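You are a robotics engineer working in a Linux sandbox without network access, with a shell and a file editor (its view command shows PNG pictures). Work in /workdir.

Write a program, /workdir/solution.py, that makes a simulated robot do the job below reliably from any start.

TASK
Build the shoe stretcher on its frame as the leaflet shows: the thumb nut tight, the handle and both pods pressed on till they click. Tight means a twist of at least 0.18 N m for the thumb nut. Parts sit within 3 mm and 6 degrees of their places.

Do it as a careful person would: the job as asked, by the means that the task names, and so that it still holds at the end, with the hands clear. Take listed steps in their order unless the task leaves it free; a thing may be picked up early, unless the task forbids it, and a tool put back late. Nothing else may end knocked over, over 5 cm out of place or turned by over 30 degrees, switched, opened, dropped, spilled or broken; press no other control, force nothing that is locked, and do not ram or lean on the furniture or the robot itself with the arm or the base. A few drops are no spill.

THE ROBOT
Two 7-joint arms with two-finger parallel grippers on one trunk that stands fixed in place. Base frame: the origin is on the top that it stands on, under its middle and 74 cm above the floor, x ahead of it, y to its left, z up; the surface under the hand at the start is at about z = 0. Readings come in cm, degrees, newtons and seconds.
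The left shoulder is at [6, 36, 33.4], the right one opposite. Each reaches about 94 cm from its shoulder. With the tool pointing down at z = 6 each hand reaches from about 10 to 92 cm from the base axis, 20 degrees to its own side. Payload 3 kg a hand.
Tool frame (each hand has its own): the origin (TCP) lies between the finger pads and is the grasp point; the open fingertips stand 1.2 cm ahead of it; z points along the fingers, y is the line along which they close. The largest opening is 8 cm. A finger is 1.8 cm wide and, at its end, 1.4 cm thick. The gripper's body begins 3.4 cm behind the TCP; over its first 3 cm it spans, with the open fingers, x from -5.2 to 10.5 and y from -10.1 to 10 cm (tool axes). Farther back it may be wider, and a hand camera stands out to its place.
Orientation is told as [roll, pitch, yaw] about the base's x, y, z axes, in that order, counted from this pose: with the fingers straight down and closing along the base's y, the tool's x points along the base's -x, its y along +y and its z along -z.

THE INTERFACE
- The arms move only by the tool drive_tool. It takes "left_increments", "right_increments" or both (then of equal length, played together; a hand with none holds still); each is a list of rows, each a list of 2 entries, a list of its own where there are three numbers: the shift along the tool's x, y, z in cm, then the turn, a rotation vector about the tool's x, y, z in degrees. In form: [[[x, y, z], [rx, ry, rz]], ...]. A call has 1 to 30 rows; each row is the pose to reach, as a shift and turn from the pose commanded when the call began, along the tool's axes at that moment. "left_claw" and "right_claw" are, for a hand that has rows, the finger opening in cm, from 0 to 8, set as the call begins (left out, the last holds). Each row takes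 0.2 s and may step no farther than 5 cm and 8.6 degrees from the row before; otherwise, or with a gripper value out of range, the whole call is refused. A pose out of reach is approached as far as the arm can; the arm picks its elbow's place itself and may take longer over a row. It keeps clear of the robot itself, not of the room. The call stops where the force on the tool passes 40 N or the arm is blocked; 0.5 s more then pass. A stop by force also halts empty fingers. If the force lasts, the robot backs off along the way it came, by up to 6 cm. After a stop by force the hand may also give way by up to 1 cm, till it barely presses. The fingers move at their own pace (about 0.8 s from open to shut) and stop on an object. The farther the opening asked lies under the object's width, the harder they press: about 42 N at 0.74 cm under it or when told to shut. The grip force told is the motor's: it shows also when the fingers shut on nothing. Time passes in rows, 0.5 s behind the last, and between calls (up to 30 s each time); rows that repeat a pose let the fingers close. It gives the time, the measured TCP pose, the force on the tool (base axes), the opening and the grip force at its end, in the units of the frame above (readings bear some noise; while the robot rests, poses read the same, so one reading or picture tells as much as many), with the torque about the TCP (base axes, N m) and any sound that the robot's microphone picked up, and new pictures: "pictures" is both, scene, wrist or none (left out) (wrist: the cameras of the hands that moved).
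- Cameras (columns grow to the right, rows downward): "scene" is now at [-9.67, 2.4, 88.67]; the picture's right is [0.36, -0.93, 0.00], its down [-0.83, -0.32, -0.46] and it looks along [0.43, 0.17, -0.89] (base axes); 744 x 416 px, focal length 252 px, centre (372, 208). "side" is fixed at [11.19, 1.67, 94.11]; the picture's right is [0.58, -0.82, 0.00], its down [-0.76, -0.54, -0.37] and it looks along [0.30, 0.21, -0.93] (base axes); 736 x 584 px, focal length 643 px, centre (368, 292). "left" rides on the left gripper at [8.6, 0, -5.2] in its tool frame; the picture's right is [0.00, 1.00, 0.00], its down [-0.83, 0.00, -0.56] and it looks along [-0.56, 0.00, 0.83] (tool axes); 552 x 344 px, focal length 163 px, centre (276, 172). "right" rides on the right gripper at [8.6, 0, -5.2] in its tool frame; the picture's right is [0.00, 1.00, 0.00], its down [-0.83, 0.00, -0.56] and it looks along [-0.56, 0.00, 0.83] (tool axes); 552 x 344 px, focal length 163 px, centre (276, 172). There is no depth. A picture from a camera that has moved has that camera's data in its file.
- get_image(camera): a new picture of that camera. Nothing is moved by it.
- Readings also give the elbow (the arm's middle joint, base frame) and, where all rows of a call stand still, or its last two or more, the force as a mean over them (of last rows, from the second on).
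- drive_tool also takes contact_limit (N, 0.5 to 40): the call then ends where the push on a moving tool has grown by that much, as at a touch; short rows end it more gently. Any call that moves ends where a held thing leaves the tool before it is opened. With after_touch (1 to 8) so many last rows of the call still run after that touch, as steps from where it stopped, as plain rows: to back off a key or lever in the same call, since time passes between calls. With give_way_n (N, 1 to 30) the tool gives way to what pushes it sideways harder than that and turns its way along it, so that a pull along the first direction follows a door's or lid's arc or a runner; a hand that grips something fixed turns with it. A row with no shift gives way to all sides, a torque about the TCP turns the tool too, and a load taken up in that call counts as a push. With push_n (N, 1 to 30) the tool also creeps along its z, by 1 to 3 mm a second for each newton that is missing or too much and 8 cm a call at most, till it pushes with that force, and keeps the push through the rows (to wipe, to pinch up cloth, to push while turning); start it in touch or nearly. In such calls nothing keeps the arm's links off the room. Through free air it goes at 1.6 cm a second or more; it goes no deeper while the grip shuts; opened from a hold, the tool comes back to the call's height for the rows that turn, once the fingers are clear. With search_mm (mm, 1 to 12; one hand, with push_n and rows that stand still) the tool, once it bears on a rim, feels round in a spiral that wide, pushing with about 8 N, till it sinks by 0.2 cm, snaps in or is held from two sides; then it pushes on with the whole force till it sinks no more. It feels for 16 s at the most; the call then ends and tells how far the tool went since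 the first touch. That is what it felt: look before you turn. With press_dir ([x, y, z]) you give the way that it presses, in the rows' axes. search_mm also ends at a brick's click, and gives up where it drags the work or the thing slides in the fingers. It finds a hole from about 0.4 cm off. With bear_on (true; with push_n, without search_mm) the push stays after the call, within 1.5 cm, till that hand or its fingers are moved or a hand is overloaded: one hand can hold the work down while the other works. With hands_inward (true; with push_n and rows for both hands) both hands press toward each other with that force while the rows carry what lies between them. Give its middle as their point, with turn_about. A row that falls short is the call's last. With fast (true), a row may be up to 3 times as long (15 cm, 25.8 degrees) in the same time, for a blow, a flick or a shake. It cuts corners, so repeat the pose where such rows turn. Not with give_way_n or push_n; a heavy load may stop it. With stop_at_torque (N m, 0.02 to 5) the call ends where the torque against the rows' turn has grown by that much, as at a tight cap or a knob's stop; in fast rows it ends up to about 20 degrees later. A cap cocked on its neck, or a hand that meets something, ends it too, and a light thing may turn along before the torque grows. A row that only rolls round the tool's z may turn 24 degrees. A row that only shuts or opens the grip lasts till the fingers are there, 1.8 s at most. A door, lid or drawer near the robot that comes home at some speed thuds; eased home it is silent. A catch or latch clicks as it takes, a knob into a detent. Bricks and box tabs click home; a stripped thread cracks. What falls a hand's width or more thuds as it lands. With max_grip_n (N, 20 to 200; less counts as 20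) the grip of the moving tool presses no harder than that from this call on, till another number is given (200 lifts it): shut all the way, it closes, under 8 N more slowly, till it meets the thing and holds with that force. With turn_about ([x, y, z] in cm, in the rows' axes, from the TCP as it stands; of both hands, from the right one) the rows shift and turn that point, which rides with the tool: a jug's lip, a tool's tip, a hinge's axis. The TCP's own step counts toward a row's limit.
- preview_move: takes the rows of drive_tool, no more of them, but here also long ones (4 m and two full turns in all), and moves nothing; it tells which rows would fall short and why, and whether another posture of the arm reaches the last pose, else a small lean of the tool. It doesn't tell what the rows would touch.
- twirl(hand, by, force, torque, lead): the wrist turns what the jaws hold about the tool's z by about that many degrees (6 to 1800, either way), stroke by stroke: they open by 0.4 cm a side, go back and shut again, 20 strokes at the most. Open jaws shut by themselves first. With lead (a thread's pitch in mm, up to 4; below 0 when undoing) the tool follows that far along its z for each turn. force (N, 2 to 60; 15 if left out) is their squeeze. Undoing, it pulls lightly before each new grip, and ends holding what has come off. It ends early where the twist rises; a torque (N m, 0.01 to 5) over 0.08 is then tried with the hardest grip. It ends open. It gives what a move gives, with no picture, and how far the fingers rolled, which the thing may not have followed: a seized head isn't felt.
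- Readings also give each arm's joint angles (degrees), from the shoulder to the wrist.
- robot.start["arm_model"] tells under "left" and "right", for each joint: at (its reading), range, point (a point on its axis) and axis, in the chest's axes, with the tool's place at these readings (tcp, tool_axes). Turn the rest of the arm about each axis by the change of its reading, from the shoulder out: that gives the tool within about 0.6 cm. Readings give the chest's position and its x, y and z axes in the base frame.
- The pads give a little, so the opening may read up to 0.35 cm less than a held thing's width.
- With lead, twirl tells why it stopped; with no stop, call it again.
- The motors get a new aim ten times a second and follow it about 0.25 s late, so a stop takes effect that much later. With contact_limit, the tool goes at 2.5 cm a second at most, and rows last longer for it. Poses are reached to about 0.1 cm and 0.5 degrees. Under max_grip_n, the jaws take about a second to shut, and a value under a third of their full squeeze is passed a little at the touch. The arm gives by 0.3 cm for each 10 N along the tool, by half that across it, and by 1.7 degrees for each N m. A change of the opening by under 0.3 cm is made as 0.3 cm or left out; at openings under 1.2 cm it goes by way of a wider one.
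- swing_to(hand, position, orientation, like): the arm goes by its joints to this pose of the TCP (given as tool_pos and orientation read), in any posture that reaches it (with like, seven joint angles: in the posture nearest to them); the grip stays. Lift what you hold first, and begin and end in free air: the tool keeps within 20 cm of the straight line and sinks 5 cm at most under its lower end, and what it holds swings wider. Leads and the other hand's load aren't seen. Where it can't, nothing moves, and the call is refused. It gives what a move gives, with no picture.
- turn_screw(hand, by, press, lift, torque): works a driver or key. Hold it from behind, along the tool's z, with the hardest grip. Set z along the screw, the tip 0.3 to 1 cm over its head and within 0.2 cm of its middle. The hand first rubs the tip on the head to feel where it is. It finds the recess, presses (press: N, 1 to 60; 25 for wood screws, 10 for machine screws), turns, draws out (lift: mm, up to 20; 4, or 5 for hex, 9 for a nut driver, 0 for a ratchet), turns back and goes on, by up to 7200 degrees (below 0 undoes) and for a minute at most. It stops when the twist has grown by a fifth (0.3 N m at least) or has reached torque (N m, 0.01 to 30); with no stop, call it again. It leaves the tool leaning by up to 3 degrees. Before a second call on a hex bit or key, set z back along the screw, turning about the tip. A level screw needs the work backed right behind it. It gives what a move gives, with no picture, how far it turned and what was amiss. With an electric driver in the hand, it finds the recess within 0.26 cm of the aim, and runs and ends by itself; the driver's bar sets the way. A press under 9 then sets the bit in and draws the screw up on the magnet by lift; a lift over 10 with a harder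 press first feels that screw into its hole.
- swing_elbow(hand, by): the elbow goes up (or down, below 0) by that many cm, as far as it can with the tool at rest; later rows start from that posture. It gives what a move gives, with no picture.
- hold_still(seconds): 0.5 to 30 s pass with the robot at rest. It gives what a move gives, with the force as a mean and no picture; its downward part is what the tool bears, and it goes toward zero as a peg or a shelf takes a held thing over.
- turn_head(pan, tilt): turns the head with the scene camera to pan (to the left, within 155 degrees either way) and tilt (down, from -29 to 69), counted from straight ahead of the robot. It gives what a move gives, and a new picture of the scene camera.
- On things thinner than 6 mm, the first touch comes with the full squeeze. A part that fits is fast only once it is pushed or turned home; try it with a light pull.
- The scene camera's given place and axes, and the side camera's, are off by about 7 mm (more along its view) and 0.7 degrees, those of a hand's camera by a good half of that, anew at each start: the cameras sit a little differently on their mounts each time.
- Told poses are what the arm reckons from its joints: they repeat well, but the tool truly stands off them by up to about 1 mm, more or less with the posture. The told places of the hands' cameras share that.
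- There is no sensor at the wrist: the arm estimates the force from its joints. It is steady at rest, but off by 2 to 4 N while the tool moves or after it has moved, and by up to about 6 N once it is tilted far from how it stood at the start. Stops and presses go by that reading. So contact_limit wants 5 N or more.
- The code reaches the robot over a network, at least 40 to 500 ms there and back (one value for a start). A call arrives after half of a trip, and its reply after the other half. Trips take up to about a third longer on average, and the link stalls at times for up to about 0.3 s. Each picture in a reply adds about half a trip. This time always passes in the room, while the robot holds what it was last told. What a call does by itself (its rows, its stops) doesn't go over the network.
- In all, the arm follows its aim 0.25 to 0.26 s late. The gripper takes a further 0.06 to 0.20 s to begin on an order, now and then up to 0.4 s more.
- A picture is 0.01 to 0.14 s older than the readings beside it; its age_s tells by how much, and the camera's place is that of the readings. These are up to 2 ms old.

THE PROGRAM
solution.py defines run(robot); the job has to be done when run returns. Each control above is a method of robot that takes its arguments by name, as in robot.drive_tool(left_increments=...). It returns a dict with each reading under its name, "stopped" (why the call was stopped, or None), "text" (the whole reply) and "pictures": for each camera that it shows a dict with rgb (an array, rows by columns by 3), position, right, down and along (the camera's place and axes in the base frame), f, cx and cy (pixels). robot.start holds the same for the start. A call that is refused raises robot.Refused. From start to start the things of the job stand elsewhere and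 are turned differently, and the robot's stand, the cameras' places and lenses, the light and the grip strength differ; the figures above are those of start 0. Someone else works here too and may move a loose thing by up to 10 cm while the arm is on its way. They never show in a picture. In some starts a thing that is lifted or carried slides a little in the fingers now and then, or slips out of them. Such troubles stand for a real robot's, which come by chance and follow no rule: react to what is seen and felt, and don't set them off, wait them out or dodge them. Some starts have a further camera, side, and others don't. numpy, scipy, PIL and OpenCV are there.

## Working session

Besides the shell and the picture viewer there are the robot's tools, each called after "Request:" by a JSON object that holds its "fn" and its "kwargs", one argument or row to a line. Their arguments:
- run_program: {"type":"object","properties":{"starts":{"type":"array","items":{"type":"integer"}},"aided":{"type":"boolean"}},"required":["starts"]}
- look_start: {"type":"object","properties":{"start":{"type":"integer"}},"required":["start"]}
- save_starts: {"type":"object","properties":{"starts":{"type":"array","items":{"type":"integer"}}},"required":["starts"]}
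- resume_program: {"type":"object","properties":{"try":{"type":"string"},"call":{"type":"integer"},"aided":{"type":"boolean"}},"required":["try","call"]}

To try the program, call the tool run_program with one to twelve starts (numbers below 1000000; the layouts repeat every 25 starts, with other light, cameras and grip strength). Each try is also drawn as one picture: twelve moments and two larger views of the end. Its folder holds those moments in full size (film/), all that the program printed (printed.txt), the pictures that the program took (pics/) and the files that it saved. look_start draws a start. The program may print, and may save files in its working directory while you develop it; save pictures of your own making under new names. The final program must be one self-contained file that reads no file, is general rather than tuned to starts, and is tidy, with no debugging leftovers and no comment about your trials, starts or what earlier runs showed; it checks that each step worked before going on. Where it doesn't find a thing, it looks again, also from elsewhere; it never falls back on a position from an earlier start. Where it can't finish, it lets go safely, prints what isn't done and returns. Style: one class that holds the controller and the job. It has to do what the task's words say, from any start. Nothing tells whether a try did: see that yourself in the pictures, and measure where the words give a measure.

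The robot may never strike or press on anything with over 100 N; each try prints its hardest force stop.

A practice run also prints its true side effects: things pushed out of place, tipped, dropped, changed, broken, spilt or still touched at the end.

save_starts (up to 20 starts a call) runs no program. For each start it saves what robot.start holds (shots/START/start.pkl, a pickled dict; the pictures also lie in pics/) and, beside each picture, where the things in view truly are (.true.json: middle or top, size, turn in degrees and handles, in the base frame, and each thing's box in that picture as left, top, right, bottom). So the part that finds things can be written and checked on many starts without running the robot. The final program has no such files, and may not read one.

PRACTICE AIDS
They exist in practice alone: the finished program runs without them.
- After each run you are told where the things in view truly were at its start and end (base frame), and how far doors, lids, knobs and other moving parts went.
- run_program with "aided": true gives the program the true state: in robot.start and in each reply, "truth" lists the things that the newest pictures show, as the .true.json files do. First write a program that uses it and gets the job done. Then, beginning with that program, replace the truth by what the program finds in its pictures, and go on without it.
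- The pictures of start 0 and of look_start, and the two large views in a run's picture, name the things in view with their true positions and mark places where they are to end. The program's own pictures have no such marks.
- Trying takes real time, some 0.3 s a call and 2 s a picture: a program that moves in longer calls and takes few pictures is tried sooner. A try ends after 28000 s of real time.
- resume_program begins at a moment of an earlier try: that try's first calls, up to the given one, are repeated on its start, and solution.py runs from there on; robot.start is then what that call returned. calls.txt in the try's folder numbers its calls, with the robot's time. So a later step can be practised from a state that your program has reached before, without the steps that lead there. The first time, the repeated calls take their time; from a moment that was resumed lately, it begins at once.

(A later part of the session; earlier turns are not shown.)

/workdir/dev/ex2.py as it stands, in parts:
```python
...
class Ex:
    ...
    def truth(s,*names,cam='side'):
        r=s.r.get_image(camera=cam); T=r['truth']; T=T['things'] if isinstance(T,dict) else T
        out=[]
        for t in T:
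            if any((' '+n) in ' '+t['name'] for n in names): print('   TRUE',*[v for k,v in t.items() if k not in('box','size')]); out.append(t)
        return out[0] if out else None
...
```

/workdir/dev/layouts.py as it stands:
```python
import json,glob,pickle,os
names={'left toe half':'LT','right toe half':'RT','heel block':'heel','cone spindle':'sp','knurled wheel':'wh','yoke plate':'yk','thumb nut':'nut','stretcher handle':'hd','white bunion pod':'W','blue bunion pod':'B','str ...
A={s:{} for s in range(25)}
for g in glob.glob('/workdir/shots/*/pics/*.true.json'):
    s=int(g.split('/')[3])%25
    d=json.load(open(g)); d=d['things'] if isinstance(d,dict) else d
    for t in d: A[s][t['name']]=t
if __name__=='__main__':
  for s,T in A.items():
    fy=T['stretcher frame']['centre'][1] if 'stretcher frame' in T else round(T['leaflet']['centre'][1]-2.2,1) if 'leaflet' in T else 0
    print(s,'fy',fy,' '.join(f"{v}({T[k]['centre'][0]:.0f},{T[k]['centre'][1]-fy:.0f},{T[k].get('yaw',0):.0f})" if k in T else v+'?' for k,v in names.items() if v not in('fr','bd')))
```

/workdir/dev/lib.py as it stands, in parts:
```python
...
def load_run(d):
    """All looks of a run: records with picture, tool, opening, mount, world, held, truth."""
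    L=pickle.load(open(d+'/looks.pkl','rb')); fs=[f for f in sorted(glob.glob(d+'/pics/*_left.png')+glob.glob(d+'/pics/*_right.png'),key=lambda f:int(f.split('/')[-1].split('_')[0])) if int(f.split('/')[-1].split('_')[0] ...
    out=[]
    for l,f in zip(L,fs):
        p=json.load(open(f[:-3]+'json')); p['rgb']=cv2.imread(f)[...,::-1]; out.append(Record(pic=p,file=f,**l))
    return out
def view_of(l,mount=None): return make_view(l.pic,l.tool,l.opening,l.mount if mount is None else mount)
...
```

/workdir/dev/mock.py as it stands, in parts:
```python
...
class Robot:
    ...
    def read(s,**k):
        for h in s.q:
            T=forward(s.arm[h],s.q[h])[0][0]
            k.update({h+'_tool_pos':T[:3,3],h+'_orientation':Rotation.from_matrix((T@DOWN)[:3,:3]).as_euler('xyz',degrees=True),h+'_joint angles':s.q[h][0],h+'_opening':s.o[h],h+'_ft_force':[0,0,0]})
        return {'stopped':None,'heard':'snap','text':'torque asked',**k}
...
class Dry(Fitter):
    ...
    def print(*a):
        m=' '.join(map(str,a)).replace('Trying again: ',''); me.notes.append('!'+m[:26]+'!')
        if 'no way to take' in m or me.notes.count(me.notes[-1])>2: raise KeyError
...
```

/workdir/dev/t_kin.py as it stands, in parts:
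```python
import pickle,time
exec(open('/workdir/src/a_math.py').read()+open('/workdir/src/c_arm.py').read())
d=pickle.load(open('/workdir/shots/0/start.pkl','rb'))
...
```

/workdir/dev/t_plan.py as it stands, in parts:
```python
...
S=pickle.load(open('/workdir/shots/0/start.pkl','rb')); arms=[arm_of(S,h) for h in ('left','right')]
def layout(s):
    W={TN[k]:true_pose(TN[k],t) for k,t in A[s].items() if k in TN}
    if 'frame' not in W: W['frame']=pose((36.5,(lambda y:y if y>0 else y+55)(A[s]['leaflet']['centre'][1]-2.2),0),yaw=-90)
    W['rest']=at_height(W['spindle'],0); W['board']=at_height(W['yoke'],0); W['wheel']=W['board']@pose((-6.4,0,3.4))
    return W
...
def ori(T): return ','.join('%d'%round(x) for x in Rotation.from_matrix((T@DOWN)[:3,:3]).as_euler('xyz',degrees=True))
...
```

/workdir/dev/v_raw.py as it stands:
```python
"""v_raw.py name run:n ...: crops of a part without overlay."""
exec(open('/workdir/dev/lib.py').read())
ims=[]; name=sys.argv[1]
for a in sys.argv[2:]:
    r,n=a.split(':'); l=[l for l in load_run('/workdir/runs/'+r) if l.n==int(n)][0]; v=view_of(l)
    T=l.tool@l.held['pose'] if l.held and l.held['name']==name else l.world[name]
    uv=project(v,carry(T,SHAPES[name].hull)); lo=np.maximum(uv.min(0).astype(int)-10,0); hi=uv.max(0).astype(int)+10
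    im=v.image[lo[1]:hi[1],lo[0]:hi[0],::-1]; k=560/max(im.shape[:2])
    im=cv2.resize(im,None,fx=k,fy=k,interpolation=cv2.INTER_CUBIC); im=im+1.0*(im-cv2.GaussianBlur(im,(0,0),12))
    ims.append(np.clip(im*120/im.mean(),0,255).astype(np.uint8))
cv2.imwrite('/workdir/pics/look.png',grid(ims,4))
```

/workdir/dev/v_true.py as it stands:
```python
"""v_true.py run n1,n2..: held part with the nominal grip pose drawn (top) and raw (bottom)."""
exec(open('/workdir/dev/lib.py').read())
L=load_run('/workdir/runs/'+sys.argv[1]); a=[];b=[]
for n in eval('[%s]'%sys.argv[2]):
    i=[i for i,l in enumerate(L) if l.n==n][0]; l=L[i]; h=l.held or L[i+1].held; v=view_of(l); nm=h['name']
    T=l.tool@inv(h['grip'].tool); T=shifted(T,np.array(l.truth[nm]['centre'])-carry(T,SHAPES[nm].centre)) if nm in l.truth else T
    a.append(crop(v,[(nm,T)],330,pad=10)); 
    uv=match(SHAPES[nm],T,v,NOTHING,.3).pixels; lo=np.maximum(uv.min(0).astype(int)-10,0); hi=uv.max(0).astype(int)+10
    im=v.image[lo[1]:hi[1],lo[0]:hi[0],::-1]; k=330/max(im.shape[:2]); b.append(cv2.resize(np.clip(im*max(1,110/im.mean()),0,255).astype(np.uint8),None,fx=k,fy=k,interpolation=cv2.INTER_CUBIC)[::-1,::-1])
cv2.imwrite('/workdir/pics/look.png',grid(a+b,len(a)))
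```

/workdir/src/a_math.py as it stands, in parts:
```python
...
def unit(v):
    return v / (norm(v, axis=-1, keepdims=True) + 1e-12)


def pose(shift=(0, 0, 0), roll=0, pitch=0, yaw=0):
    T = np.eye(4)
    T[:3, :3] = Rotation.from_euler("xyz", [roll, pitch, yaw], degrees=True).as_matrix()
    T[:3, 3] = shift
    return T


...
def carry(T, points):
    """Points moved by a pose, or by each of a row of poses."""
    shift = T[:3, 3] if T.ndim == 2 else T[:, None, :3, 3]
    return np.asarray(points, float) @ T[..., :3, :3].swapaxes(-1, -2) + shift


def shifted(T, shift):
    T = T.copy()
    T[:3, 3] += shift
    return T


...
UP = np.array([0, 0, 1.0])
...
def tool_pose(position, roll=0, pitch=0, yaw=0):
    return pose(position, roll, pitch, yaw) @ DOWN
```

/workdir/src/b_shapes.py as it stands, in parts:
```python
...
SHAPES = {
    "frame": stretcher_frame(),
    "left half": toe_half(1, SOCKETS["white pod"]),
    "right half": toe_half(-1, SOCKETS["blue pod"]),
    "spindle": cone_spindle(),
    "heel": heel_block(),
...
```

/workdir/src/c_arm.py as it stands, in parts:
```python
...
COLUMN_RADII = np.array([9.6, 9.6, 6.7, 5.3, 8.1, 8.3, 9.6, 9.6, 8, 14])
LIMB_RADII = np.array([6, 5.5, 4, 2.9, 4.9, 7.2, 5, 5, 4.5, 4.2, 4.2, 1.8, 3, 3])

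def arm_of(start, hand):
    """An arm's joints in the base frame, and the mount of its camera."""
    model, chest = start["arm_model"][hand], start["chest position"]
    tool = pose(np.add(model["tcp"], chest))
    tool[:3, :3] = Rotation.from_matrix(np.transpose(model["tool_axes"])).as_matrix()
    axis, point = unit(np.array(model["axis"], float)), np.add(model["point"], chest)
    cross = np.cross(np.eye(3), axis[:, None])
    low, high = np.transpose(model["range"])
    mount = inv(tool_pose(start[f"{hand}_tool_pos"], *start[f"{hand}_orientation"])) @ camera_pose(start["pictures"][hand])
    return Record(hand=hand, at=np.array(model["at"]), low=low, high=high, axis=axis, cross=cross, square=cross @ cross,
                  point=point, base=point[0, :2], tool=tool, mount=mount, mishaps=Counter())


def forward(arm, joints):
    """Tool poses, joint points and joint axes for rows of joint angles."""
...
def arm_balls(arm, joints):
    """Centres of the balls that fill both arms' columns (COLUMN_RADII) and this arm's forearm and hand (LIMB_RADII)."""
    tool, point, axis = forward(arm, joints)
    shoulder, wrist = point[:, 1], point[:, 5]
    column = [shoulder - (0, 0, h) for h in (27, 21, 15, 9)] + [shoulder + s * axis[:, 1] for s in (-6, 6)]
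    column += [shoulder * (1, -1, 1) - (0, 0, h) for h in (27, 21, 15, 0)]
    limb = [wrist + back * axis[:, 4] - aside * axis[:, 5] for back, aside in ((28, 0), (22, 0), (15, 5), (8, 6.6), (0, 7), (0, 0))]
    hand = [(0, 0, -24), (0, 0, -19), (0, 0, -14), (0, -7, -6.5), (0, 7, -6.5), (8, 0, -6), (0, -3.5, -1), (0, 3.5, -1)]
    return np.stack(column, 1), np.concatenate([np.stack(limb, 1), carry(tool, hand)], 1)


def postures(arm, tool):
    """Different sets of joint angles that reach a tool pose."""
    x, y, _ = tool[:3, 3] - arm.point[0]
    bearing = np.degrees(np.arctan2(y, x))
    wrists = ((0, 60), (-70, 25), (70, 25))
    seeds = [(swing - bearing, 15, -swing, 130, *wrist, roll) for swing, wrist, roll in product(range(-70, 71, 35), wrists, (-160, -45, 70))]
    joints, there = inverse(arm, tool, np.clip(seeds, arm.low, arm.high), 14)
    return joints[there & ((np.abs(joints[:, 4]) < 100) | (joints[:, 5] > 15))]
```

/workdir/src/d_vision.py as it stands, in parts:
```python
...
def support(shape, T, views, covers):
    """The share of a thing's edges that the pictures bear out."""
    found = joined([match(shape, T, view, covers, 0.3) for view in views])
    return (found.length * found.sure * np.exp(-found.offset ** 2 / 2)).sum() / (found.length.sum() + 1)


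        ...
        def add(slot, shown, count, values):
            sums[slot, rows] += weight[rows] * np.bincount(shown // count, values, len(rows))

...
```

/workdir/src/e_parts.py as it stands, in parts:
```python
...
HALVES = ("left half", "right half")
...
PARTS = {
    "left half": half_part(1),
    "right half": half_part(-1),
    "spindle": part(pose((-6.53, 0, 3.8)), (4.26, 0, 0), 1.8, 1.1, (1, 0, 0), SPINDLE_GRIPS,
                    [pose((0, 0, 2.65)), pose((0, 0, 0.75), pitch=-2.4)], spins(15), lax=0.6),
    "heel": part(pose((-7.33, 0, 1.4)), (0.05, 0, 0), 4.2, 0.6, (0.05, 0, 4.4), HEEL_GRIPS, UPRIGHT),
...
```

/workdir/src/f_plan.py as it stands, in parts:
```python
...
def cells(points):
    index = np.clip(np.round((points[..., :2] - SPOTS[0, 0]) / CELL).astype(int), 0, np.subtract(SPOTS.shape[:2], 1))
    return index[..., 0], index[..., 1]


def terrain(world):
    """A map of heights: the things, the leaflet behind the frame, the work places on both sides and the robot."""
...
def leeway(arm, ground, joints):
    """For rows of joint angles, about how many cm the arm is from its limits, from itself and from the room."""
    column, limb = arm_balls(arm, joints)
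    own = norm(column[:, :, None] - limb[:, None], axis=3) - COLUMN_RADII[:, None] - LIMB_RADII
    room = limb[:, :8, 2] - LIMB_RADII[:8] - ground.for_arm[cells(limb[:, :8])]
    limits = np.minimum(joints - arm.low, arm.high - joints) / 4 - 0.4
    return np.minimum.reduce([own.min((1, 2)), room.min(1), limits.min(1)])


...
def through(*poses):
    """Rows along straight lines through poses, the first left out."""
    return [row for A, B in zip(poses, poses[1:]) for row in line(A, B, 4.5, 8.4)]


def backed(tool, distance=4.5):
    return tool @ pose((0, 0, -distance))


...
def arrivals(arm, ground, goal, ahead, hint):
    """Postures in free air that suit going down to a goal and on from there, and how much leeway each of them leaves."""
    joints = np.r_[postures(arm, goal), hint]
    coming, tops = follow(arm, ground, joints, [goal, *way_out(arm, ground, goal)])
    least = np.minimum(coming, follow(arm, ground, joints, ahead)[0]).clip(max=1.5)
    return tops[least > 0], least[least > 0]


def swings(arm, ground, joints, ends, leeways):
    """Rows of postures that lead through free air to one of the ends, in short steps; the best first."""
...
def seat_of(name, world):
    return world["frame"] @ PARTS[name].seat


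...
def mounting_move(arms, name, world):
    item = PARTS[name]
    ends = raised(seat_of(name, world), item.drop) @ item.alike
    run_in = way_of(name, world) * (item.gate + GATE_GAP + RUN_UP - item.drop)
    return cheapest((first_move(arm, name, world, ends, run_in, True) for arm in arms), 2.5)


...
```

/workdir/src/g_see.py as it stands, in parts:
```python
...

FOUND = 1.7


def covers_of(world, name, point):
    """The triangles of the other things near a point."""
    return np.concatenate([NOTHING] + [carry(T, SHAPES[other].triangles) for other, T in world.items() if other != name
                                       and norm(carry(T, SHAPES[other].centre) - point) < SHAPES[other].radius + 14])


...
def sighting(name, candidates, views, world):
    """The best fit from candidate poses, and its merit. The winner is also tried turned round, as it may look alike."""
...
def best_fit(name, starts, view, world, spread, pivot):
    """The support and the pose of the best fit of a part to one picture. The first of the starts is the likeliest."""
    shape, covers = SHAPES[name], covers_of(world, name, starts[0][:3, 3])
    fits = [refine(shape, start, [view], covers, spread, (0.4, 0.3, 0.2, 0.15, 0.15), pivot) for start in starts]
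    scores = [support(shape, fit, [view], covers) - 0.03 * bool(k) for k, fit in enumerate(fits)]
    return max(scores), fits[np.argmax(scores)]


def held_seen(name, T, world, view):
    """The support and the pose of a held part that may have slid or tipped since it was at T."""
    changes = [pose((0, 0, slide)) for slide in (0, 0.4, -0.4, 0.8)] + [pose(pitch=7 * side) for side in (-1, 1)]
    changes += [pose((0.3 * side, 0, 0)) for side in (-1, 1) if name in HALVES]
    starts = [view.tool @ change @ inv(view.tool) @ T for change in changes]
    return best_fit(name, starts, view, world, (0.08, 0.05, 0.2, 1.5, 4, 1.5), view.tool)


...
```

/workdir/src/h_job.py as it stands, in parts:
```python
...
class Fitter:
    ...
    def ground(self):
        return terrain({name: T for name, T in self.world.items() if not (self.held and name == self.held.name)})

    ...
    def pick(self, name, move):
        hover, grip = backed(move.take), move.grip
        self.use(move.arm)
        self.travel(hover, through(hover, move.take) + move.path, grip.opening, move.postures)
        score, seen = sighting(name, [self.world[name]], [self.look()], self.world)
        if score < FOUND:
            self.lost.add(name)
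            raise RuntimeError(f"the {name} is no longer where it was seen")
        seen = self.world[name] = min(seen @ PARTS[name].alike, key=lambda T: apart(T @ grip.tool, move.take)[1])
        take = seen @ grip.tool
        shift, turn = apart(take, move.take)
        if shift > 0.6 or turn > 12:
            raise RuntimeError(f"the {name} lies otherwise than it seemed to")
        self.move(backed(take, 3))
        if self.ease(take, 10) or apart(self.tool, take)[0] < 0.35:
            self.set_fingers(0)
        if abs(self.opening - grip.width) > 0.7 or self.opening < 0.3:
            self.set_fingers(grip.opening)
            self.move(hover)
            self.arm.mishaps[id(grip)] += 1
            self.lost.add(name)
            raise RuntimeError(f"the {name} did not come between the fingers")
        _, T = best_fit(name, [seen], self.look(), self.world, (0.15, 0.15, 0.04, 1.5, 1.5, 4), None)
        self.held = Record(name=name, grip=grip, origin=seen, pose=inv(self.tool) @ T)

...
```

View /workdir/pics/look.png

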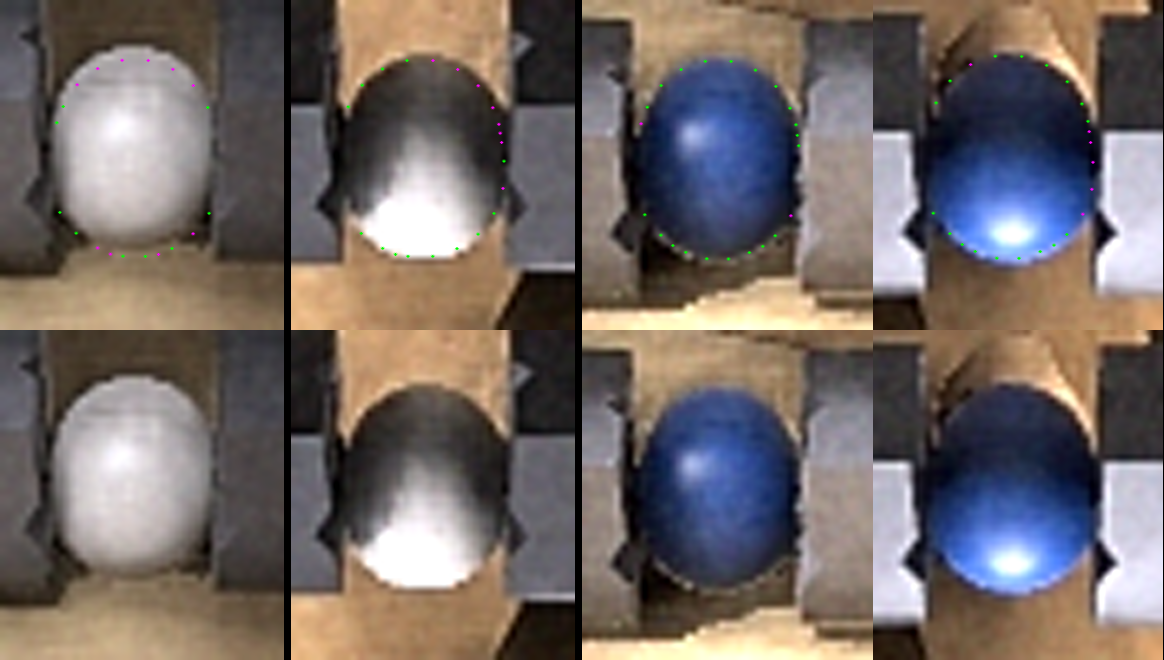

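```bash
cd /workdir && export OMP_NUM_THREADS=1 && python - <<'EOF'
s=open('src/g_see.py').read()
s=s.replace('''    changes = [pose((0, 0, slide)) for slide in (0, 0.4, -0.4, 0.8)] + [pose(pitch=7 * side) for side in (-1, 1)]
''','''    changes = [pose((0, 0, slide)) for slide in (0, 0.4, -0.4, 0.8)]
    changes += [pose(pitch=7 * side) for side in (-1, 1) if SHAPES[name].radius > 2.2]
''').replace('- 0.03 * bool(k)','- 0.05 * bool(k)')
open('src/g_see.py','w').write(s)
EOF
cat > /tmp/t.py <<'EOF'
exec(open('/workdir/dev/t_plan.py').read().split("if __name__")[0])
W=layout(12)
for n in HALVES: W[n]=seat_of(n,W)
m=mounting_move(arms[1:],'spindle',W); a=m.arm; g=terrain(W); hover=backed(m.take)
tops,least=arrivals(a,g,hover,through(hover,m.take)+m.path,m.postures); print(tops.round(),least)
for st in islice(swings(a,g,np.array([-41,-31,12,144,7,65,-32.]),tops,least),2):
    for q,T in zip(st,forward(a,st)[0]): print(q.round(),T[:3,3],ori(T),forward(a,q[None])[1][0,3],leeway(a,g,q[None]))
    print()
print(a.low,a.high)
EOF
cd dev; python /tmp/t.py; cd ..; grep -h "R swing\|REFUSED" runs/027_start{1,2}/log.txt | sed -e 's/ F .* q / q /' | cut -c1-120 | uniq -f2 | head -24
```

```text
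[[-40. -71.  83. 112.  80. 100. -48.]
 [-40. -69.  84. 112.  79.  99. -48.]
 [-41. -75.  81. 112.  83. 104. -49.]
 [-39. -54.  92. 113.  68.  86. -45.]
 [-40. -70.  84. 112.  79. 100. -48.]
 [-41. -75.  81. 112.  83. 104. -49.]
 [-39. -59.  89. 112.  71.  90. -46.]
 [-41. -74.  82. 112.  82. 103. -49.]
 [-39. -55.  91. 112.  69.  87. -45.]
 [-40. -69.  84. 112.  78.  98. -48.]
 [-41. -72.  83. 112.  81. 101. -48.]
 [-40. -66.  86. 112.  77.  96. -48.]
 [-41. -73.  82. 112.  81. 102. -48.]] [0.83 0.83 0.79 0.38 0.83 0.75 0.83 0.83 0.69 0.83 0.83 0.83 0.83]
[-40. -45.  51. 128.  39.  78. -39.] [ 46.42 -14.98  43.91] 0,-10,36 [ -4.16 -19.05  59.4 ] [11.07]
[-39. -59.  89. 112.  71.  90. -46.] [21.94 19.23 24.99] 15,0,76 [ -9.67 -12.4   49.66] [0.83]

[-40. -49.  49. 128.  42.  81. -40.] [ 45.32 -14.64  45.55] 0,-11,35 [ -5.32 -18.18  58.32] [11.12]
[-40. -66.  86. 112.  77.  96. -48.] [21.94 19.23 25.  ] 15,0,76 [-10.75 -11.24  46.58] [0.83]

[-164.  -99. -164.    6. -164.  -33. -209.] [164.  99. 164. 174. 164. 179. 119.]
 36   102   . R swing  > [52.38, -24.57, 29.8] [0.7, 7.5, 84.2] q -17 -9 32 132 -2 58 -68  
 37   104   . R swing  > [40.47, -53.59, 36.2] [0.2, -0.9, -0.9] q -41 -31 12 144 7 65 -32  
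100   197   . R swing  > [47.11, -14.49, 46.01] [-5.5, -17.8, 43.5] q -37 -48 48 130 43 70 -47  
101   197 swing_to REFUSED it found no way there; nothing moved
 36   107   . R swing  > [50.84, -26.3, 30.38] [0.3, 5.0, 83.8] q -16 -14 28 136 2 57 -73  
 37   109   . R swing  > [40.41, -53.72, 36.24] [0.3, -0.9, -1.4] q -41 -30 12 144 7 65 -32  
 99   225   . R swing  > [46.97, -14.86, 45.95] [-8.6, -10.9, 42.3] q -40 -48 51 127 37 74 -44  
100   225 swing_to REFUSED it found no way there; nothing moved
```

```bash
cd /workdir/dev && export OMP_NUM_THREADS=1 && cat > /tmp/t.py <<'EOF'
exec(open('/workdir/dev/t_plan.py').read().split("if __name__")[0])
W=layout(12)
for n in HALVES: W[n]=seat_of(n,W)
a=arms[1]; g=terrain(W)
q=np.array([[-39,-59,89,112,71,90,-46.]]); print(forward(a,q)[1][0]); print(arm_balls(a,q)[1][0,:8])
T=tool_pose((19.86,16.49,7.8),yaw=76); J=postures(a,T); 
for q,l in list(zip(J,leeway(a,g,J)))[::4]: print(q.round(),'%.1f'%l,forward(a,q[None])[1][0,3].round())
print(S['pictures']['scene']['position'])
EOF
python /tmp/t.py; grep -h "R " ../runs/024_start12/log.txt | sed -e 's/ F .* q / q /' | awk '$1>75 && $1<100' | cut -c1-140 | head -8
```

```text
[[  6.   -35.99  33.39]
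 [  6.   -35.99  33.39]
 [-15.05 -18.95  49.67]
 [ -9.81 -12.59  49.8 ]
 [ 19.3   13.63  46.91]
 [ 19.3   13.63  46.91]
 [ 24.07  18.82  34.98]]
[[42.8  28.   41.9 ]
 [37.76 24.92 42.97]
 [34.31 17.05 43.34]
 [29.22 12.09 44.31]
 [22.69  7.64 45.67]
 [19.3  13.63 46.91]
 [27.48 17.95 48.52]
 [26.26 18.26 43.69]]
[-36. -63. 109. 122.  75.  61. -45.] 4.0 [-13. -13.  45.]
[-29. -96.  94. 122.  97.  90. -47.] 0.2 [-17. -14.  29.]
[-31. -79. 101. 122.  86.  75. -47.] 3.8 [-17. -13.  38.]
[ 47.  27.  26. 127. -24.  30.  16.] -4.8 [ 18. -18.  58.]
[-9.67  2.4  88.67]
```

```bash
cd /workdir && export OMP_NUM_THREADS=1 && python - <<'EOF'
s=open('src/c_arm.py').read()
s=s.replace('''point=point, base=point[0, :2], tool=tool, mount=mount, mishaps=Counter())''','''point=point, base=point[0, :2], side=-np.sign(axis[0, 2]), tool=tool, mount=mount, mishaps=Counter())''')
s=s.replace('''limb = [wrist + back * axis[:, 4] - aside * axis[:, 5] for back''','''limb = [wrist + back * arm.side * axis[:, 4] - aside * axis[:, 5]
            for back''')
s=s.replace("bearing = np.degrees(np.arctan2(y, x))","bearing = arm.side * np.degrees(np.arctan2(y, x))")
open('src/c_arm.py','w').write(s)
EOF
cd dev; cat > /tmp/t.py <<'EOF'
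exec(open('/workdir/dev/t_plan.py').read().split("if __name__")[0])
for a in arms:
    print(a.side,a.axis[[0,1,4,5]].round(1).tolist()); q=a.at[None]; print(forward(a,q)[1][0,[3,5]].tolist(),arm_balls(a,q)[1][0,:2].round().tolist())
W=layout(12)
for n in HALVES: W[n]=seat_of(n,W)
a=arms[1]; g=terrain(W)
T=tool_pose((19.86,16.49,7.8),yaw=76); J=postures(a,T); 
for q,l in list(zip(J,leeway(a,g,J)))[::4]: print(q.round(),'%.1f'%l,forward(a,q[None])[1][0,3].round())
EOF
python /tmp/t.py | cut -c1-200; grep -h " R " ../runs/024_start*/log.txt | awk '$9+0>0 || 1' | sed -e 's/ F .* q / q /' | grep "> \[\(1[0-9]\|2[0-5]\)\.[0-9]*, \(1\|2\)[0-9]\." | cut -c1-140 | head -5
```

```text
1.0 [[0.0, 0.0, -1.0], [-0.4, 0.9, 0.0], [-0.8, -0.3, 0.5], [-0.4, 0.9, -0.0]]
[[1.43, 34.26, 65.68], [36.19, 47.39, 52.97]] [[14.0, 39.0, 67.0], [19.0, 41.0, 64.0]]
-1.0 [[0.0, 0.0, 1.0], [-0.6, 0.8, 0.0], [0.7, 0.6, -0.5], [-0.6, 0.8, 0.0]]
[[17.58, -27.069999999999997, 62.6], [46.34, -3.04, 50.84]] [[28.0, -19.0, 65.0], [32.0, -15.0, 62.0]]
[ 62.  25.  12. 128. -11.  28.   7.] 5.0 [ 14. -17.  59.]
[ 15.  46.  59. 124. -59.  46.  37.] 5.0 [ 29. -22.  52.]
[ 75.  24.  -0. 128.   0.  27.  -1.] 5.0 [ 11. -16.  59.]
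[ 31.  33.  42. 126. -40.  35.  26.] 5.0 [ 22. -20.  56.]
[ 98.  26. -22. 128.  20.  29. -14.] -57.7 [  6. -15.  58.]
[ 54.  26.  20. 128. -18.  29.  12.] 5.0 [ 16. -18.  58.]
[125.  37. -47. 125.  46.  38. -32.] -63.6 [ -2. -13.  55.]
[ 72.  24.   3. 128.  -3.  27.   1.] 5.0 [ 12. -16.  59.]
[140.  53. -65. 123.  67.  52. -42.] -69.5 [-10. -13.  49.]
[ 84.  25.  -8. 128.   8.  28.  -6.] 5.0 [  9. -16.  59.]
```

```bash
cd /workdir && export OMP_NUM_THREADS=1 && python - <<'EOF'
s=open('src/c_arm.py').read()
s=s.replace("LIMB_RADII = np.array([6, 5.5,","LIMB_RADII = np.array([6.5, 6, 5.5,")
s=s.replace('''    limb = [wrist + back * arm.side * axis[:, 4] - aside * axis[:, 5]
            for back''','''    limb = [point[:, 3]] + [wrist + back * arm.side * axis[:, 4] - aside * axis[:, 5]
                            for back''').replace("this arm's forearm and hand","this arm from the elbow on")
open('src/c_arm.py','w').write(s)
s=open('src/f_plan.py').read()
s=s.replace("limb[:, :8, 2] - LIMB_RADII[:8] - ground.for_arm[cells(limb[:, :8])]","limb[:, :9, 2] - LIMB_RADII[:9] - ground.for_arm[cells(limb[:, :9])]")
open('src/f_plan.py','w').write(s)
EOF
cat > dev/t_hover.py <<'EOF'
"""Merits at hover: where the part is, and where it is not."""
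exec(open('/workdir/dev/lib.py').read())
import re
rng=np.random.default_rng(0); R={}
for d in sorted(glob.glob('/workdir/runs/'+sys.argv[1])):
    L={l.n:l for l in load_run(d)}; c=Counter()
    for m in re.finditer(r'^ *(\d+) +\d+ SEE ([a-z ]+) ([\d.]+) .*\] 1 TRUE',open(d+'/log.txt').read(),re.M):
        n=m[2]; l=L.get(int(m[1])); c[n]+=1
        if not l or n not in PARTS or n not in l.world or c[n]>2: continue
        v=view_of(l); T=l.world[n]
        if norm(carry(T,SHAPES[n].centre)-l.truth[n]['centre'])>1: continue
        def f(T):
            s,F=sighting(n,[T],[v],l.world); return s,support(SHAPES[n],F,[v],covers_of(l.world,n,F[:3,3]))
        side=unit(np.cross(T[:3,0],UP)) if abs(T[2,0])<.5 else np.array([1.,0,0])
        R.setdefault(n,[]).append([*f(T),*max(f(shifted(T,side*k*rng.uniform(4.5,6))) for k in (-1,1))])
for n,r in R.items(): r=np.array(r); print(n,len(r),'true min',r[:,:2].min(0),'med',np.median(r[:,:2],axis=0),'false max',r[:,2:].max(0))
EOF
python dev/t_hover.py "02[47]*"
```

```text
white pod 9 true min [1.8  0.77] med [2.12 0.87] false max [1.01 0.63]
left half 15 true min [2.14 0.91] med [2.29 0.94] false max [0.48 0.28]
right half 10 true min [2.25 0.9 ] med [2.38 0.91] false max [0.55 0.29]
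spindle 6 true min [1.64 0.54] med [1.91 0.75] false max [0.11 0.11]
heel 2 true min [2.1  0.72] med [2.1  0.73] false max [0.86 0.21]
yoke 3 true min [2.33 0.84] med [2.34 0.84] false max [1.45 0.39]
nut 2 true min [2.4  0.89] med [2.44 0.91] false max [0.12 0.12]
wheel 2 true min [2.38 0.81] med [2.4  0.83] false max [0.34 0.3 ]
handle 2 true min [2.52 0.9 ] med [2.54 0.92] false max [0.15 0.13]
blue pod 4 true min [2.26 0.91] med [2.36 0.92] false max [0.95 0.81]
```

```bash
cd /workdir && python - <<'EOF'
s=open('src/h_job.py').read()
s=s.replace('''        if score < FOUND:
            self.lost.add(name)''','''        if score < STILL_THERE:
            self.lost.add(name)''')
open('src/h_job.py','w').write(s)
s=open('src/g_see.py').read()
s=s.replace("FOUND = 1.7\n","FOUND = 1.7\nSTILL_THERE = 1.3\n")
open('src/g_see.py','w').write(s)
EOF
cat dev/mockall.sh
./mk.sh dev; (cd dev; export OMP_NUM_THREADS=1; (timeout 3000 python mock.py "range(0,25,2)" > /tmp/m0.txt 2>&1 &) ; (timeout 3000 python mock.py "range(1,25,2)" > /tmp/m1.txt 2>&1 &) )
```

```text
cd /workdir; export OMP_NUM_THREADS=1
timeout 570 python dev/mock.py "${1:-range(0,25)}[0::2]" > /tmp/m1.txt 2>&1 &
timeout 570 python dev/mock.py "${1:-range(0,25)}[1::2]" > /tmp/m2.txt 2>&1; wait; cat /tmp/m1.txt /tmp/m2.txt | sort -n | cut -c1-260
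1640 solution.py
```

Request:
{"fn": "run_program", "kwargs": {
  "starts": [1,2,12,19,0,5],
  "aided": true
}}

```text
start 1: the program ran to its end; ended at 686 s after 399 calls; force stops 0; side effects: none; picture: runs/028_start1/film.png
truly, at the start (base frame, cm): left toe half middle [46.1, 3.6, 2.2], turned -88.0 degrees; right toe half middle [23.9, 3.3, 2.2], turned -97.0 degrees; heel block middle [38.8, 43.5, 2.2], turned -154.0 degrees; cone spindle middle [27.8, 25.8, 2.6], turned 88.0 degrees; knurled wheel middle [49.8, 35.5, 3.4], turned 148.0 degrees; yoke plate middle [49.9, 29.2, 1.8], turned -89.0 degrees; thumb nut middle [46.7, 15.4, 1.1], turned 96.0 degrees; stretcher handle middle [28.2, 39.5, 2.6], turned 88.0 degrees; white bunion pod middle [29.6, 9.7, 0.8], turned -5.0 degrees; blue bunion pod middle [36.8, -6.9, 0.8], turned 134.0 degrees; leaflet middle [64.6, 17.0, 13.3], turned -90.0 degrees; green strap end middle [33.7, 61.6, 0.6], turned -90.0 degrees; green strap middle [43.5, 61.5, 0.4]; red strap end middle [35.6, 67.6, 0.6], turned -90.0 degrees; stretcher frame middle [36.5, 14.8, 4.0], turned -90.0 degrees; red strap middle [43.5, 67.6, 0.4]
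truly, at the end (base frame, cm): left toe half middle [38.9, 8.4, 3.6], turned -90.0 degrees; right toe half middle [34.3, 8.3, 3.6], turned -90.0 degrees; heel block middle [36.6, 22.0, 3.6], turned -90.0 degrees; cone spindle middle [36.6, 21.2, 3.8], turned -180.0 degrees; knurled wheel middle [49.8, 35.0, 3.4], turned -173.0 degrees; yoke plate middle [36.6, 11.6, 6.0], turned -90.0 degrees; thumb nut middle [36.6, 5.8, 5.1], turned 151.0 degrees; stretcher handle middle [28.3, 39.5, 2.6], turned 90.0 degrees; white bunion pod middle [29.6, 9.7, 0.8], turned -5.0 degrees; blue bunion pod middle [36.8, -6.9, 0.8], turned 134.0 degrees; fittings board middle [50.0, 25.1, 1.0], turned -89.0 degrees; spindle rest middle [27.9, 29.3, 1.2], turned -92.0 degrees; stretcher frame middle [36.6, 14.8, 4.0], turned -90.0 degrees; leaflet middle [64.6, 17.0, 13.3], turned -90.0 degrees; green strap middle [43.5, 61.5, 0.4]; green strap end middle [33.7, 61.6, 0.6], turned -90.0 degrees
178 Trying again: the nut is no longer where it was seen.
219 Trying again: the nut does not show on its seat.
260 Trying again: the nut was not found.
293 Trying again: the nut was not found.
325 Trying again: the nut was not found.
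333 Trying again: there is no way to take the nut.
366 Trying again: the nut was not found.
398 Trying again: the nut was not found.
398 Stopped: the nut could not be mounted.
399 Not done: nut, wheel, handle, white pod, blue pod.

start 2: the program ran to its end; ended at 944 s after 429 calls; force stops 0; side effects: none; picture: runs/028_start2/film.png
truly, at the start (base frame, cm): left toe half middle [44.9, -10.6, 2.2], turned -79.0 degrees; right toe half middle [21.5, -8.0, 2.2], turned -98.0 degrees; heel block middle [48.1, 39.9, 2.2], turned 6.0 degrees; cone spindle middle [24.1, 20.3, 2.6], turned 87.0 degrees; knurled wheel middle [45.2, 29.8, 3.4], turned 97.0 degrees; yoke plate middle [45.9, 23.5, 1.8], turned -83.0 degrees; thumb nut middle [28.9, 1.8, 0.7], turned -125.0 degrees; stretcher handle middle [24.8, 34.0, 2.6], turned 87.0 degrees; white bunion pod middle [27.6, 20.5, 0.8], turned -11.0 degrees; blue bunion pod middle [31.3, -8.0, 0.8], turned 84.0 degrees; leaflet middle [64.6, 12.0, 13.3], turned -90.0 degrees; green strap end middle [33.7, 56.6, 0.6], turned -90.0 degrees; green strap middle [43.5, 56.5, 0.4]; stretcher frame middle [36.5, 9.8, 4.0], turned -90.0 degrees; fittings board middle [46.4, 19.9, 1.0], turned -83.0 degrees; red strap end middle [35.6, 62.6, 0.6], turned -90.0 degrees
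truly, at the end (base frame, cm): left toe half middle [38.8, 3.3, 3.6], turned -90.0 degrees; right toe half middle [34.2, 3.3, 3.6], turned -90.0 degrees; heel block middle [36.4, 16.9, 3.6], turned -90.0 degrees; cone spindle middle [36.5, 16.1, 3.8], turned 0.0 degrees; knurled wheel middle [36.4, 21.9, 3.7], turned 1.0 degrees; yoke plate middle [36.5, 6.6, 5.9], turned -90.0 degrees; thumb nut middle [36.5, 5.6, 6.8], turned 175.0 degrees; stretcher handle middle [36.5, 25.3, 3.8], turned 180.0 degrees; white bunion pod middle [39.0, 2.4, 4.3], turned -58.0 degrees; blue bunion pod middle [34.0, 1.4, 4.0], turned -141.0 degrees; stretcher frame middle [36.5, 9.7, 4.0], turned -90.0 degrees; fittings board middle [46.4, 19.9, 1.0], turned -83.0 degrees; pale lift middle [36.4, -23.0, 0.4], turned -95.0 degrees; dark lift middle [27.5, -22.9, 0.4], turned -83.0 degrees; spindle rest middle [24.4, 24.5, 1.2], turned -92.0 degrees; leaflet middle [64.6, 12.0, 13.3], turned -90.0 degrees
105 Trying again: the spindle did not come between the fingers.
184 Trying again: the nut slipped out of the fingers.
285 Trying again: the handle would not go on.
320 Trying again: the white pod lies otherwise than it seemed to.
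429 The shoe stretcher is built.

start 12: the program ran to its end; ended at 748 s after 337 calls; force stops 0; side effects: none; picture: runs/028_start12/film.png
truly, at the start (base frame, cm): left toe half middle [43.7, -5.9, 2.2], turned -88.0 degrees; right toe half middle [22.6, -1.4, 2.2], turned -117.0 degrees; heel block middle [35.2, 34.7, 2.2], turned -174.0 degrees; cone spindle middle [20.0, 17.1, 2.6], turned 76.0 degrees; knurled wheel middle [47.4, 28.6, 3.4], turned 95.0 degrees; yoke plate middle [48.0, 22.3, 1.8], turned -85.0 degrees; thumb nut middle [31.0, 27.3, 0.7], turned -150.0 degrees; stretcher handle middle [23.3, 30.4, 2.6], turned 76.0 degrees; white bunion pod middle [32.4, -7.5, 0.8], turned -106.0 degrees; blue bunion pod middle [38.0, 28.6, 0.8], turned 7.0 degrees; leaflet middle [64.6, 12.0, 13.3], turned -90.0 degrees; green strap middle [43.5, 56.5, 0.4]; green strap end middle [53.3, 56.6, 0.6], turned -90.0 degrees; green strap end middle [33.7, 56.6, 0.6], turned -90.0 degrees; red strap end middle [51.4, 62.6, 0.6], turned -90.0 degrees; red strap middle [43.5, 62.6, 0.4]
truly, at the end (base frame, cm): left toe half middle [38.7, 3.3, 3.6], turned -90.0 degrees; right toe half middle [34.2, 3.3, 3.6], turned -90.0 degrees; heel block middle [36.4, 16.9, 3.6], turned -89.0 degrees; cone spindle middle [36.4, 16.0, 3.8], turned 180.0 degrees; knurled wheel middle [36.4, 21.8, 3.7], turned 179.0 degrees; yoke plate middle [36.5, 6.6, 5.9], turned -90.0 degrees; thumb nut middle [36.4, 5.5, 6.8], turned -165.0 degrees; stretcher handle middle [36.4, 25.3, 3.8], turned 180.0 degrees; white bunion pod middle [38.9, 2.3, 4.3], turned -70.0 degrees; blue bunion pod middle [34.0, 1.3, 4.0], turned -110.0 degrees; stretcher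 frame middle [36.4, 9.7, 4.0], turned -90.0 degrees; fittings board middle [48.4, 18.7, 1.0], turned -85.0 degrees; spindle rest middle [20.9, 20.6, 1.2], turned -104.0 degrees; pale lift middle [36.3, -23.0, 0.4], turned -95.0 degrees; dark lift middle [27.5, -22.9, 0.4], turned -83.0 degrees; leaflet middle [64.6, 12.0, 13.3], turned -90.0 degrees
60 Trying again: the right half is no longer where it was seen.
337 The shoe stretcher is built.

start 19: the program ran to its end; ended at 823 s after 343 calls; force stops 0; side effects: none; picture: runs/028_start19/film.png
truly, at the start (base frame, cm): left toe half middle [43.0, -11.1, 2.2], turned -91.0 degrees; right toe half middle [27.4, -6.3, 2.2], turned -73.0 degrees; heel block middle [31.9, 27.7, 2.2], turned 144.0 degrees; cone spindle middle [20.2, 18.0, 2.6], turned 79.0 degrees; knurled wheel middle [48.8, 27.7, 3.4], turned 91.0 degrees; yoke plate middle [48.9, 21.4, 1.8], turned -89.0 degrees; thumb nut middle [40.8, 26.1, 0.7], turned 148.0 degrees; stretcher handle middle [22.8, 31.5, 2.6], turned 79.0 degrees; white bunion pod middle [29.8, 11.2, 0.8], turned 34.0 degrees; blue bunion pod middle [30.2, 35.4, 0.8], turned 112.0 degrees; green strap end middle [53.3, 56.6, 0.6], turned -90.0 degrees; green strap middle [43.5, 56.5, 0.4]; leaflet middle [64.6, 12.0, 13.3], turned -90.0 degrees; red strap end middle [51.4, 62.6, 0.6], turned -90.0 degrees; red strap middle [43.5, 62.6, 0.4]; green strap end middle [33.7, 56.6, 0.6], turned -90.0 degrees
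truly, at the end (base frame, cm): left toe half middle [38.7, 3.3, 3.6], turned -90.0 degrees; right toe half middle [34.2, 3.3, 3.6], turned -90.0 degrees; heel block middle [36.4, 16.9, 3.6], turned -90.0 degrees; cone spindle middle [36.5, 16.0, 3.8], turned 0.0 degrees; knurled wheel middle [36.5, 22.0, 3.7], turned 1.0 degrees; yoke plate middle [36.5, 6.5, 5.9], turned -90.0 degrees; thumb nut middle [36.5, 5.5, 6.8], turned 117.0 degrees; stretcher handle middle [36.5, 25.3, 3.8], turned 180.0 degrees; white bunion pod middle [38.9, 2.3, 4.3], turned -51.0 degrees; blue bunion pod middle [34.0, 1.3, 4.0], turned -102.0 degrees; stretcher frame middle [36.5, 9.7, 4.0], turned -90.0 degrees; fittings board middle [49.0, 17.7, 1.0], turned -89.0 degrees; spindle rest middle [20.8, 21.5, 1.2], turned -101.0 degrees; pale lift middle [36.3, -23.0, 0.4], turned -95.0 degrees; dark lift middle [27.5, -22.9, 0.4], turned -83.0 degrees; leaflet middle [64.6, 12.0, 13.3], turned -90.0 degrees
343 The shoe stretcher is built.

start 0: the program ran to its end; ended at 850 s after 348 calls; force stops 0; side effects: none; picture: runs/028_start0/film.png
truly, at the start (base frame, cm): left toe half middle [47.7, 0.0, 2.2], turned -60.0 degrees; right toe half middle [25.0, -5.7, 2.2], turned -121.0 degrees; heel block middle [48.6, 41.9, 2.2], turned -63.0 degrees; cone spindle middle [25.7, 26.8, 2.6], turned 77.0 degrees; knurled wheel middle [48.7, 32.0, 3.4], turned 92.0 degrees; yoke plate middle [48.9, 25.6, 1.8], turned -88.0 degrees; thumb nut middle [42.0, 12.6, 0.7], turned -20.0 degrees; stretcher handle middle [28.7, 40.2, 2.6], turned 77.0 degrees; white bunion pod middle [42.1, 32.7, 0.8], turned -110.0 degrees; blue bunion pod middle [34.9, 31.9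, 0.8], turned 176.0 degrees; leaflet middle [64.6, 17.0, 13.3], turned -90.0 degrees; green strap middle [43.5, 61.5, 0.4]; green strap end middle [53.3, 61.6, 0.6], turned -90.0 degrees; green strap end middle [33.7, 61.6, 0.6], turned -90.0 degrees; stretcher frame middle [36.5, 14.8, 4.0], turned -90.0 degrees; fittings board middle [49.0, 22.0, 1.0], turned -88.0 degrees
truly, at the end (base frame, cm): left toe half middle [38.7, 8.3, 3.6], turned -90.0 degrees; right toe half middle [34.2, 8.3, 3.6], turned -90.0 degrees; heel block middle [36.4, 22.0, 3.6], turned -90.0 degrees; cone spindle middle [36.4, 21.0, 3.8], turned 180.0 degrees; knurled wheel middle [36.4, 27.0, 3.7], turned 0.0 degrees; yoke plate middle [36.4, 11.6, 5.9], turned -90.0 degrees; thumb nut middle [36.4, 10.5, 6.8], turned -43.0 degrees; stretcher handle middle [36.4, 30.3, 3.8], turned 179.0 degrees; white bunion pod middle [38.9, 7.3, 4.3], turned -51.0 degrees; blue bunion pod middle [34.0, 6.4, 4.0], turned -173.0 degrees; stretcher frame middle [36.4, 14.7, 4.0], turned -90.0 degrees; fittings board middle [49.0, 22.0, 1.0], turned -88.0 degrees; pale lift middle [36.4, -18.0, 0.4], turned -95.0 degrees; dark lift middle [27.5, -17.9, 0.4], turned -83.0 degrees; spindle rest middle [26.5, 30.3, 1.2], turned -103.0 degrees; leaflet middle [64.6, 17.0, 13.3], turned -90.0 degrees
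44 Trying again: the blue pod is no longer where it was seen.
86 Trying again: the right half slipped out of the fingers.
197 Trying again: there is no way to take the nut.
348 The shoe stretcher is built.

start 5: the program ran to its end; ended at 1092 s after 515 calls; force stops 0; side effects: none; picture: runs/028_start5/film.png
truly, at the start (base frame, cm): left toe half middle [48.7, -7.5, 2.2], turned -88.0 degrees; right toe half middle [15.6, 1.5, 2.2], turned -119.0 degrees; heel block middle [43.3, 42.3, 2.2], turned -8.0 degrees; cone spindle middle [28.3, 19.6, 2.6], turned 89.0 degrees; knurled wheel middle [45.4, 27.7, 3.4], turned 85.0 degrees; yoke plate middle [44.9, 21.3, 1.8], turned -94.0 degrees; thumb nut middle [45.4, 34.7, 0.7], turned 178.0 degrees; stretcher handle middle [28.7, 33.3, 2.6], turned 89.0 degrees; white bunion pod middle [50.4, 14.3, 0.8], turned 58.0 degrees; blue bunion pod middle [36.3, 31.7, 0.8], turned 5.0 degrees; leaflet middle [64.6, 12.0, 13.3], turned -90.0 degrees; green strap middle [43.5, 56.5, 0.4]; green strap end middle [33.7, 56.6, 0.6], turned -90.0 degrees; stretcher frame middle [36.5, 9.8, 4.0], turned -90.0 degrees; green strap end middle [53.3, 56.6, 0.6], turned -90.0 degrees; red strap middle [43.5, 62.6, 0.4]
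truly, at the end (base frame, cm): left toe half middle [38.7, 3.3, 3.6], turned -90.0 degrees; right toe half middle [34.2, 3.3, 3.6], turned -91.0 degrees; heel block middle [36.5, 16.9, 3.6], turned -91.0 degrees; cone spindle middle [36.5, 16.0, 3.8], turned 0.0 degrees; knurled wheel middle [36.4, 21.9, 3.7], turned 1.0 degrees; yoke plate middle [36.5, 6.6, 5.9], turned -90.0 degrees; thumb nut middle [36.4, 5.5, 6.8], turned 158.0 degrees; stretcher handle middle [36.4, 25.3, 3.8], turned 180.0 degrees; white bunion pod middle [38.9, 2.3, 4.3], turned 57.0 degrees; blue bunion pod middle [33.9, 1.3, 4.0], turned -111.0 degrees; stretcher frame middle [36.4, 9.7, 4.0], turned -90.0 degrees; fittings board middle [44.7, 17.7, 1.0], turned -94.0 degrees; spindle rest middle [28.4, 23.1, 1.2], turned -91.0 degrees; pale lift middle [36.4, -23.0, 0.4], turned -95.0 degrees; dark lift middle [27.5, -22.9, 0.4], turned -83.0 degrees; leaflet middle [64.6, 12.0, 13.3], turned -90.0 degrees
261 Trying again: the handle would not go on.
311 Trying again: the handle would not go on.
362 Trying again: the handle would not go on.
411 Trying again: the handle would not go on.
515 The shoe stretcher is built.
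```

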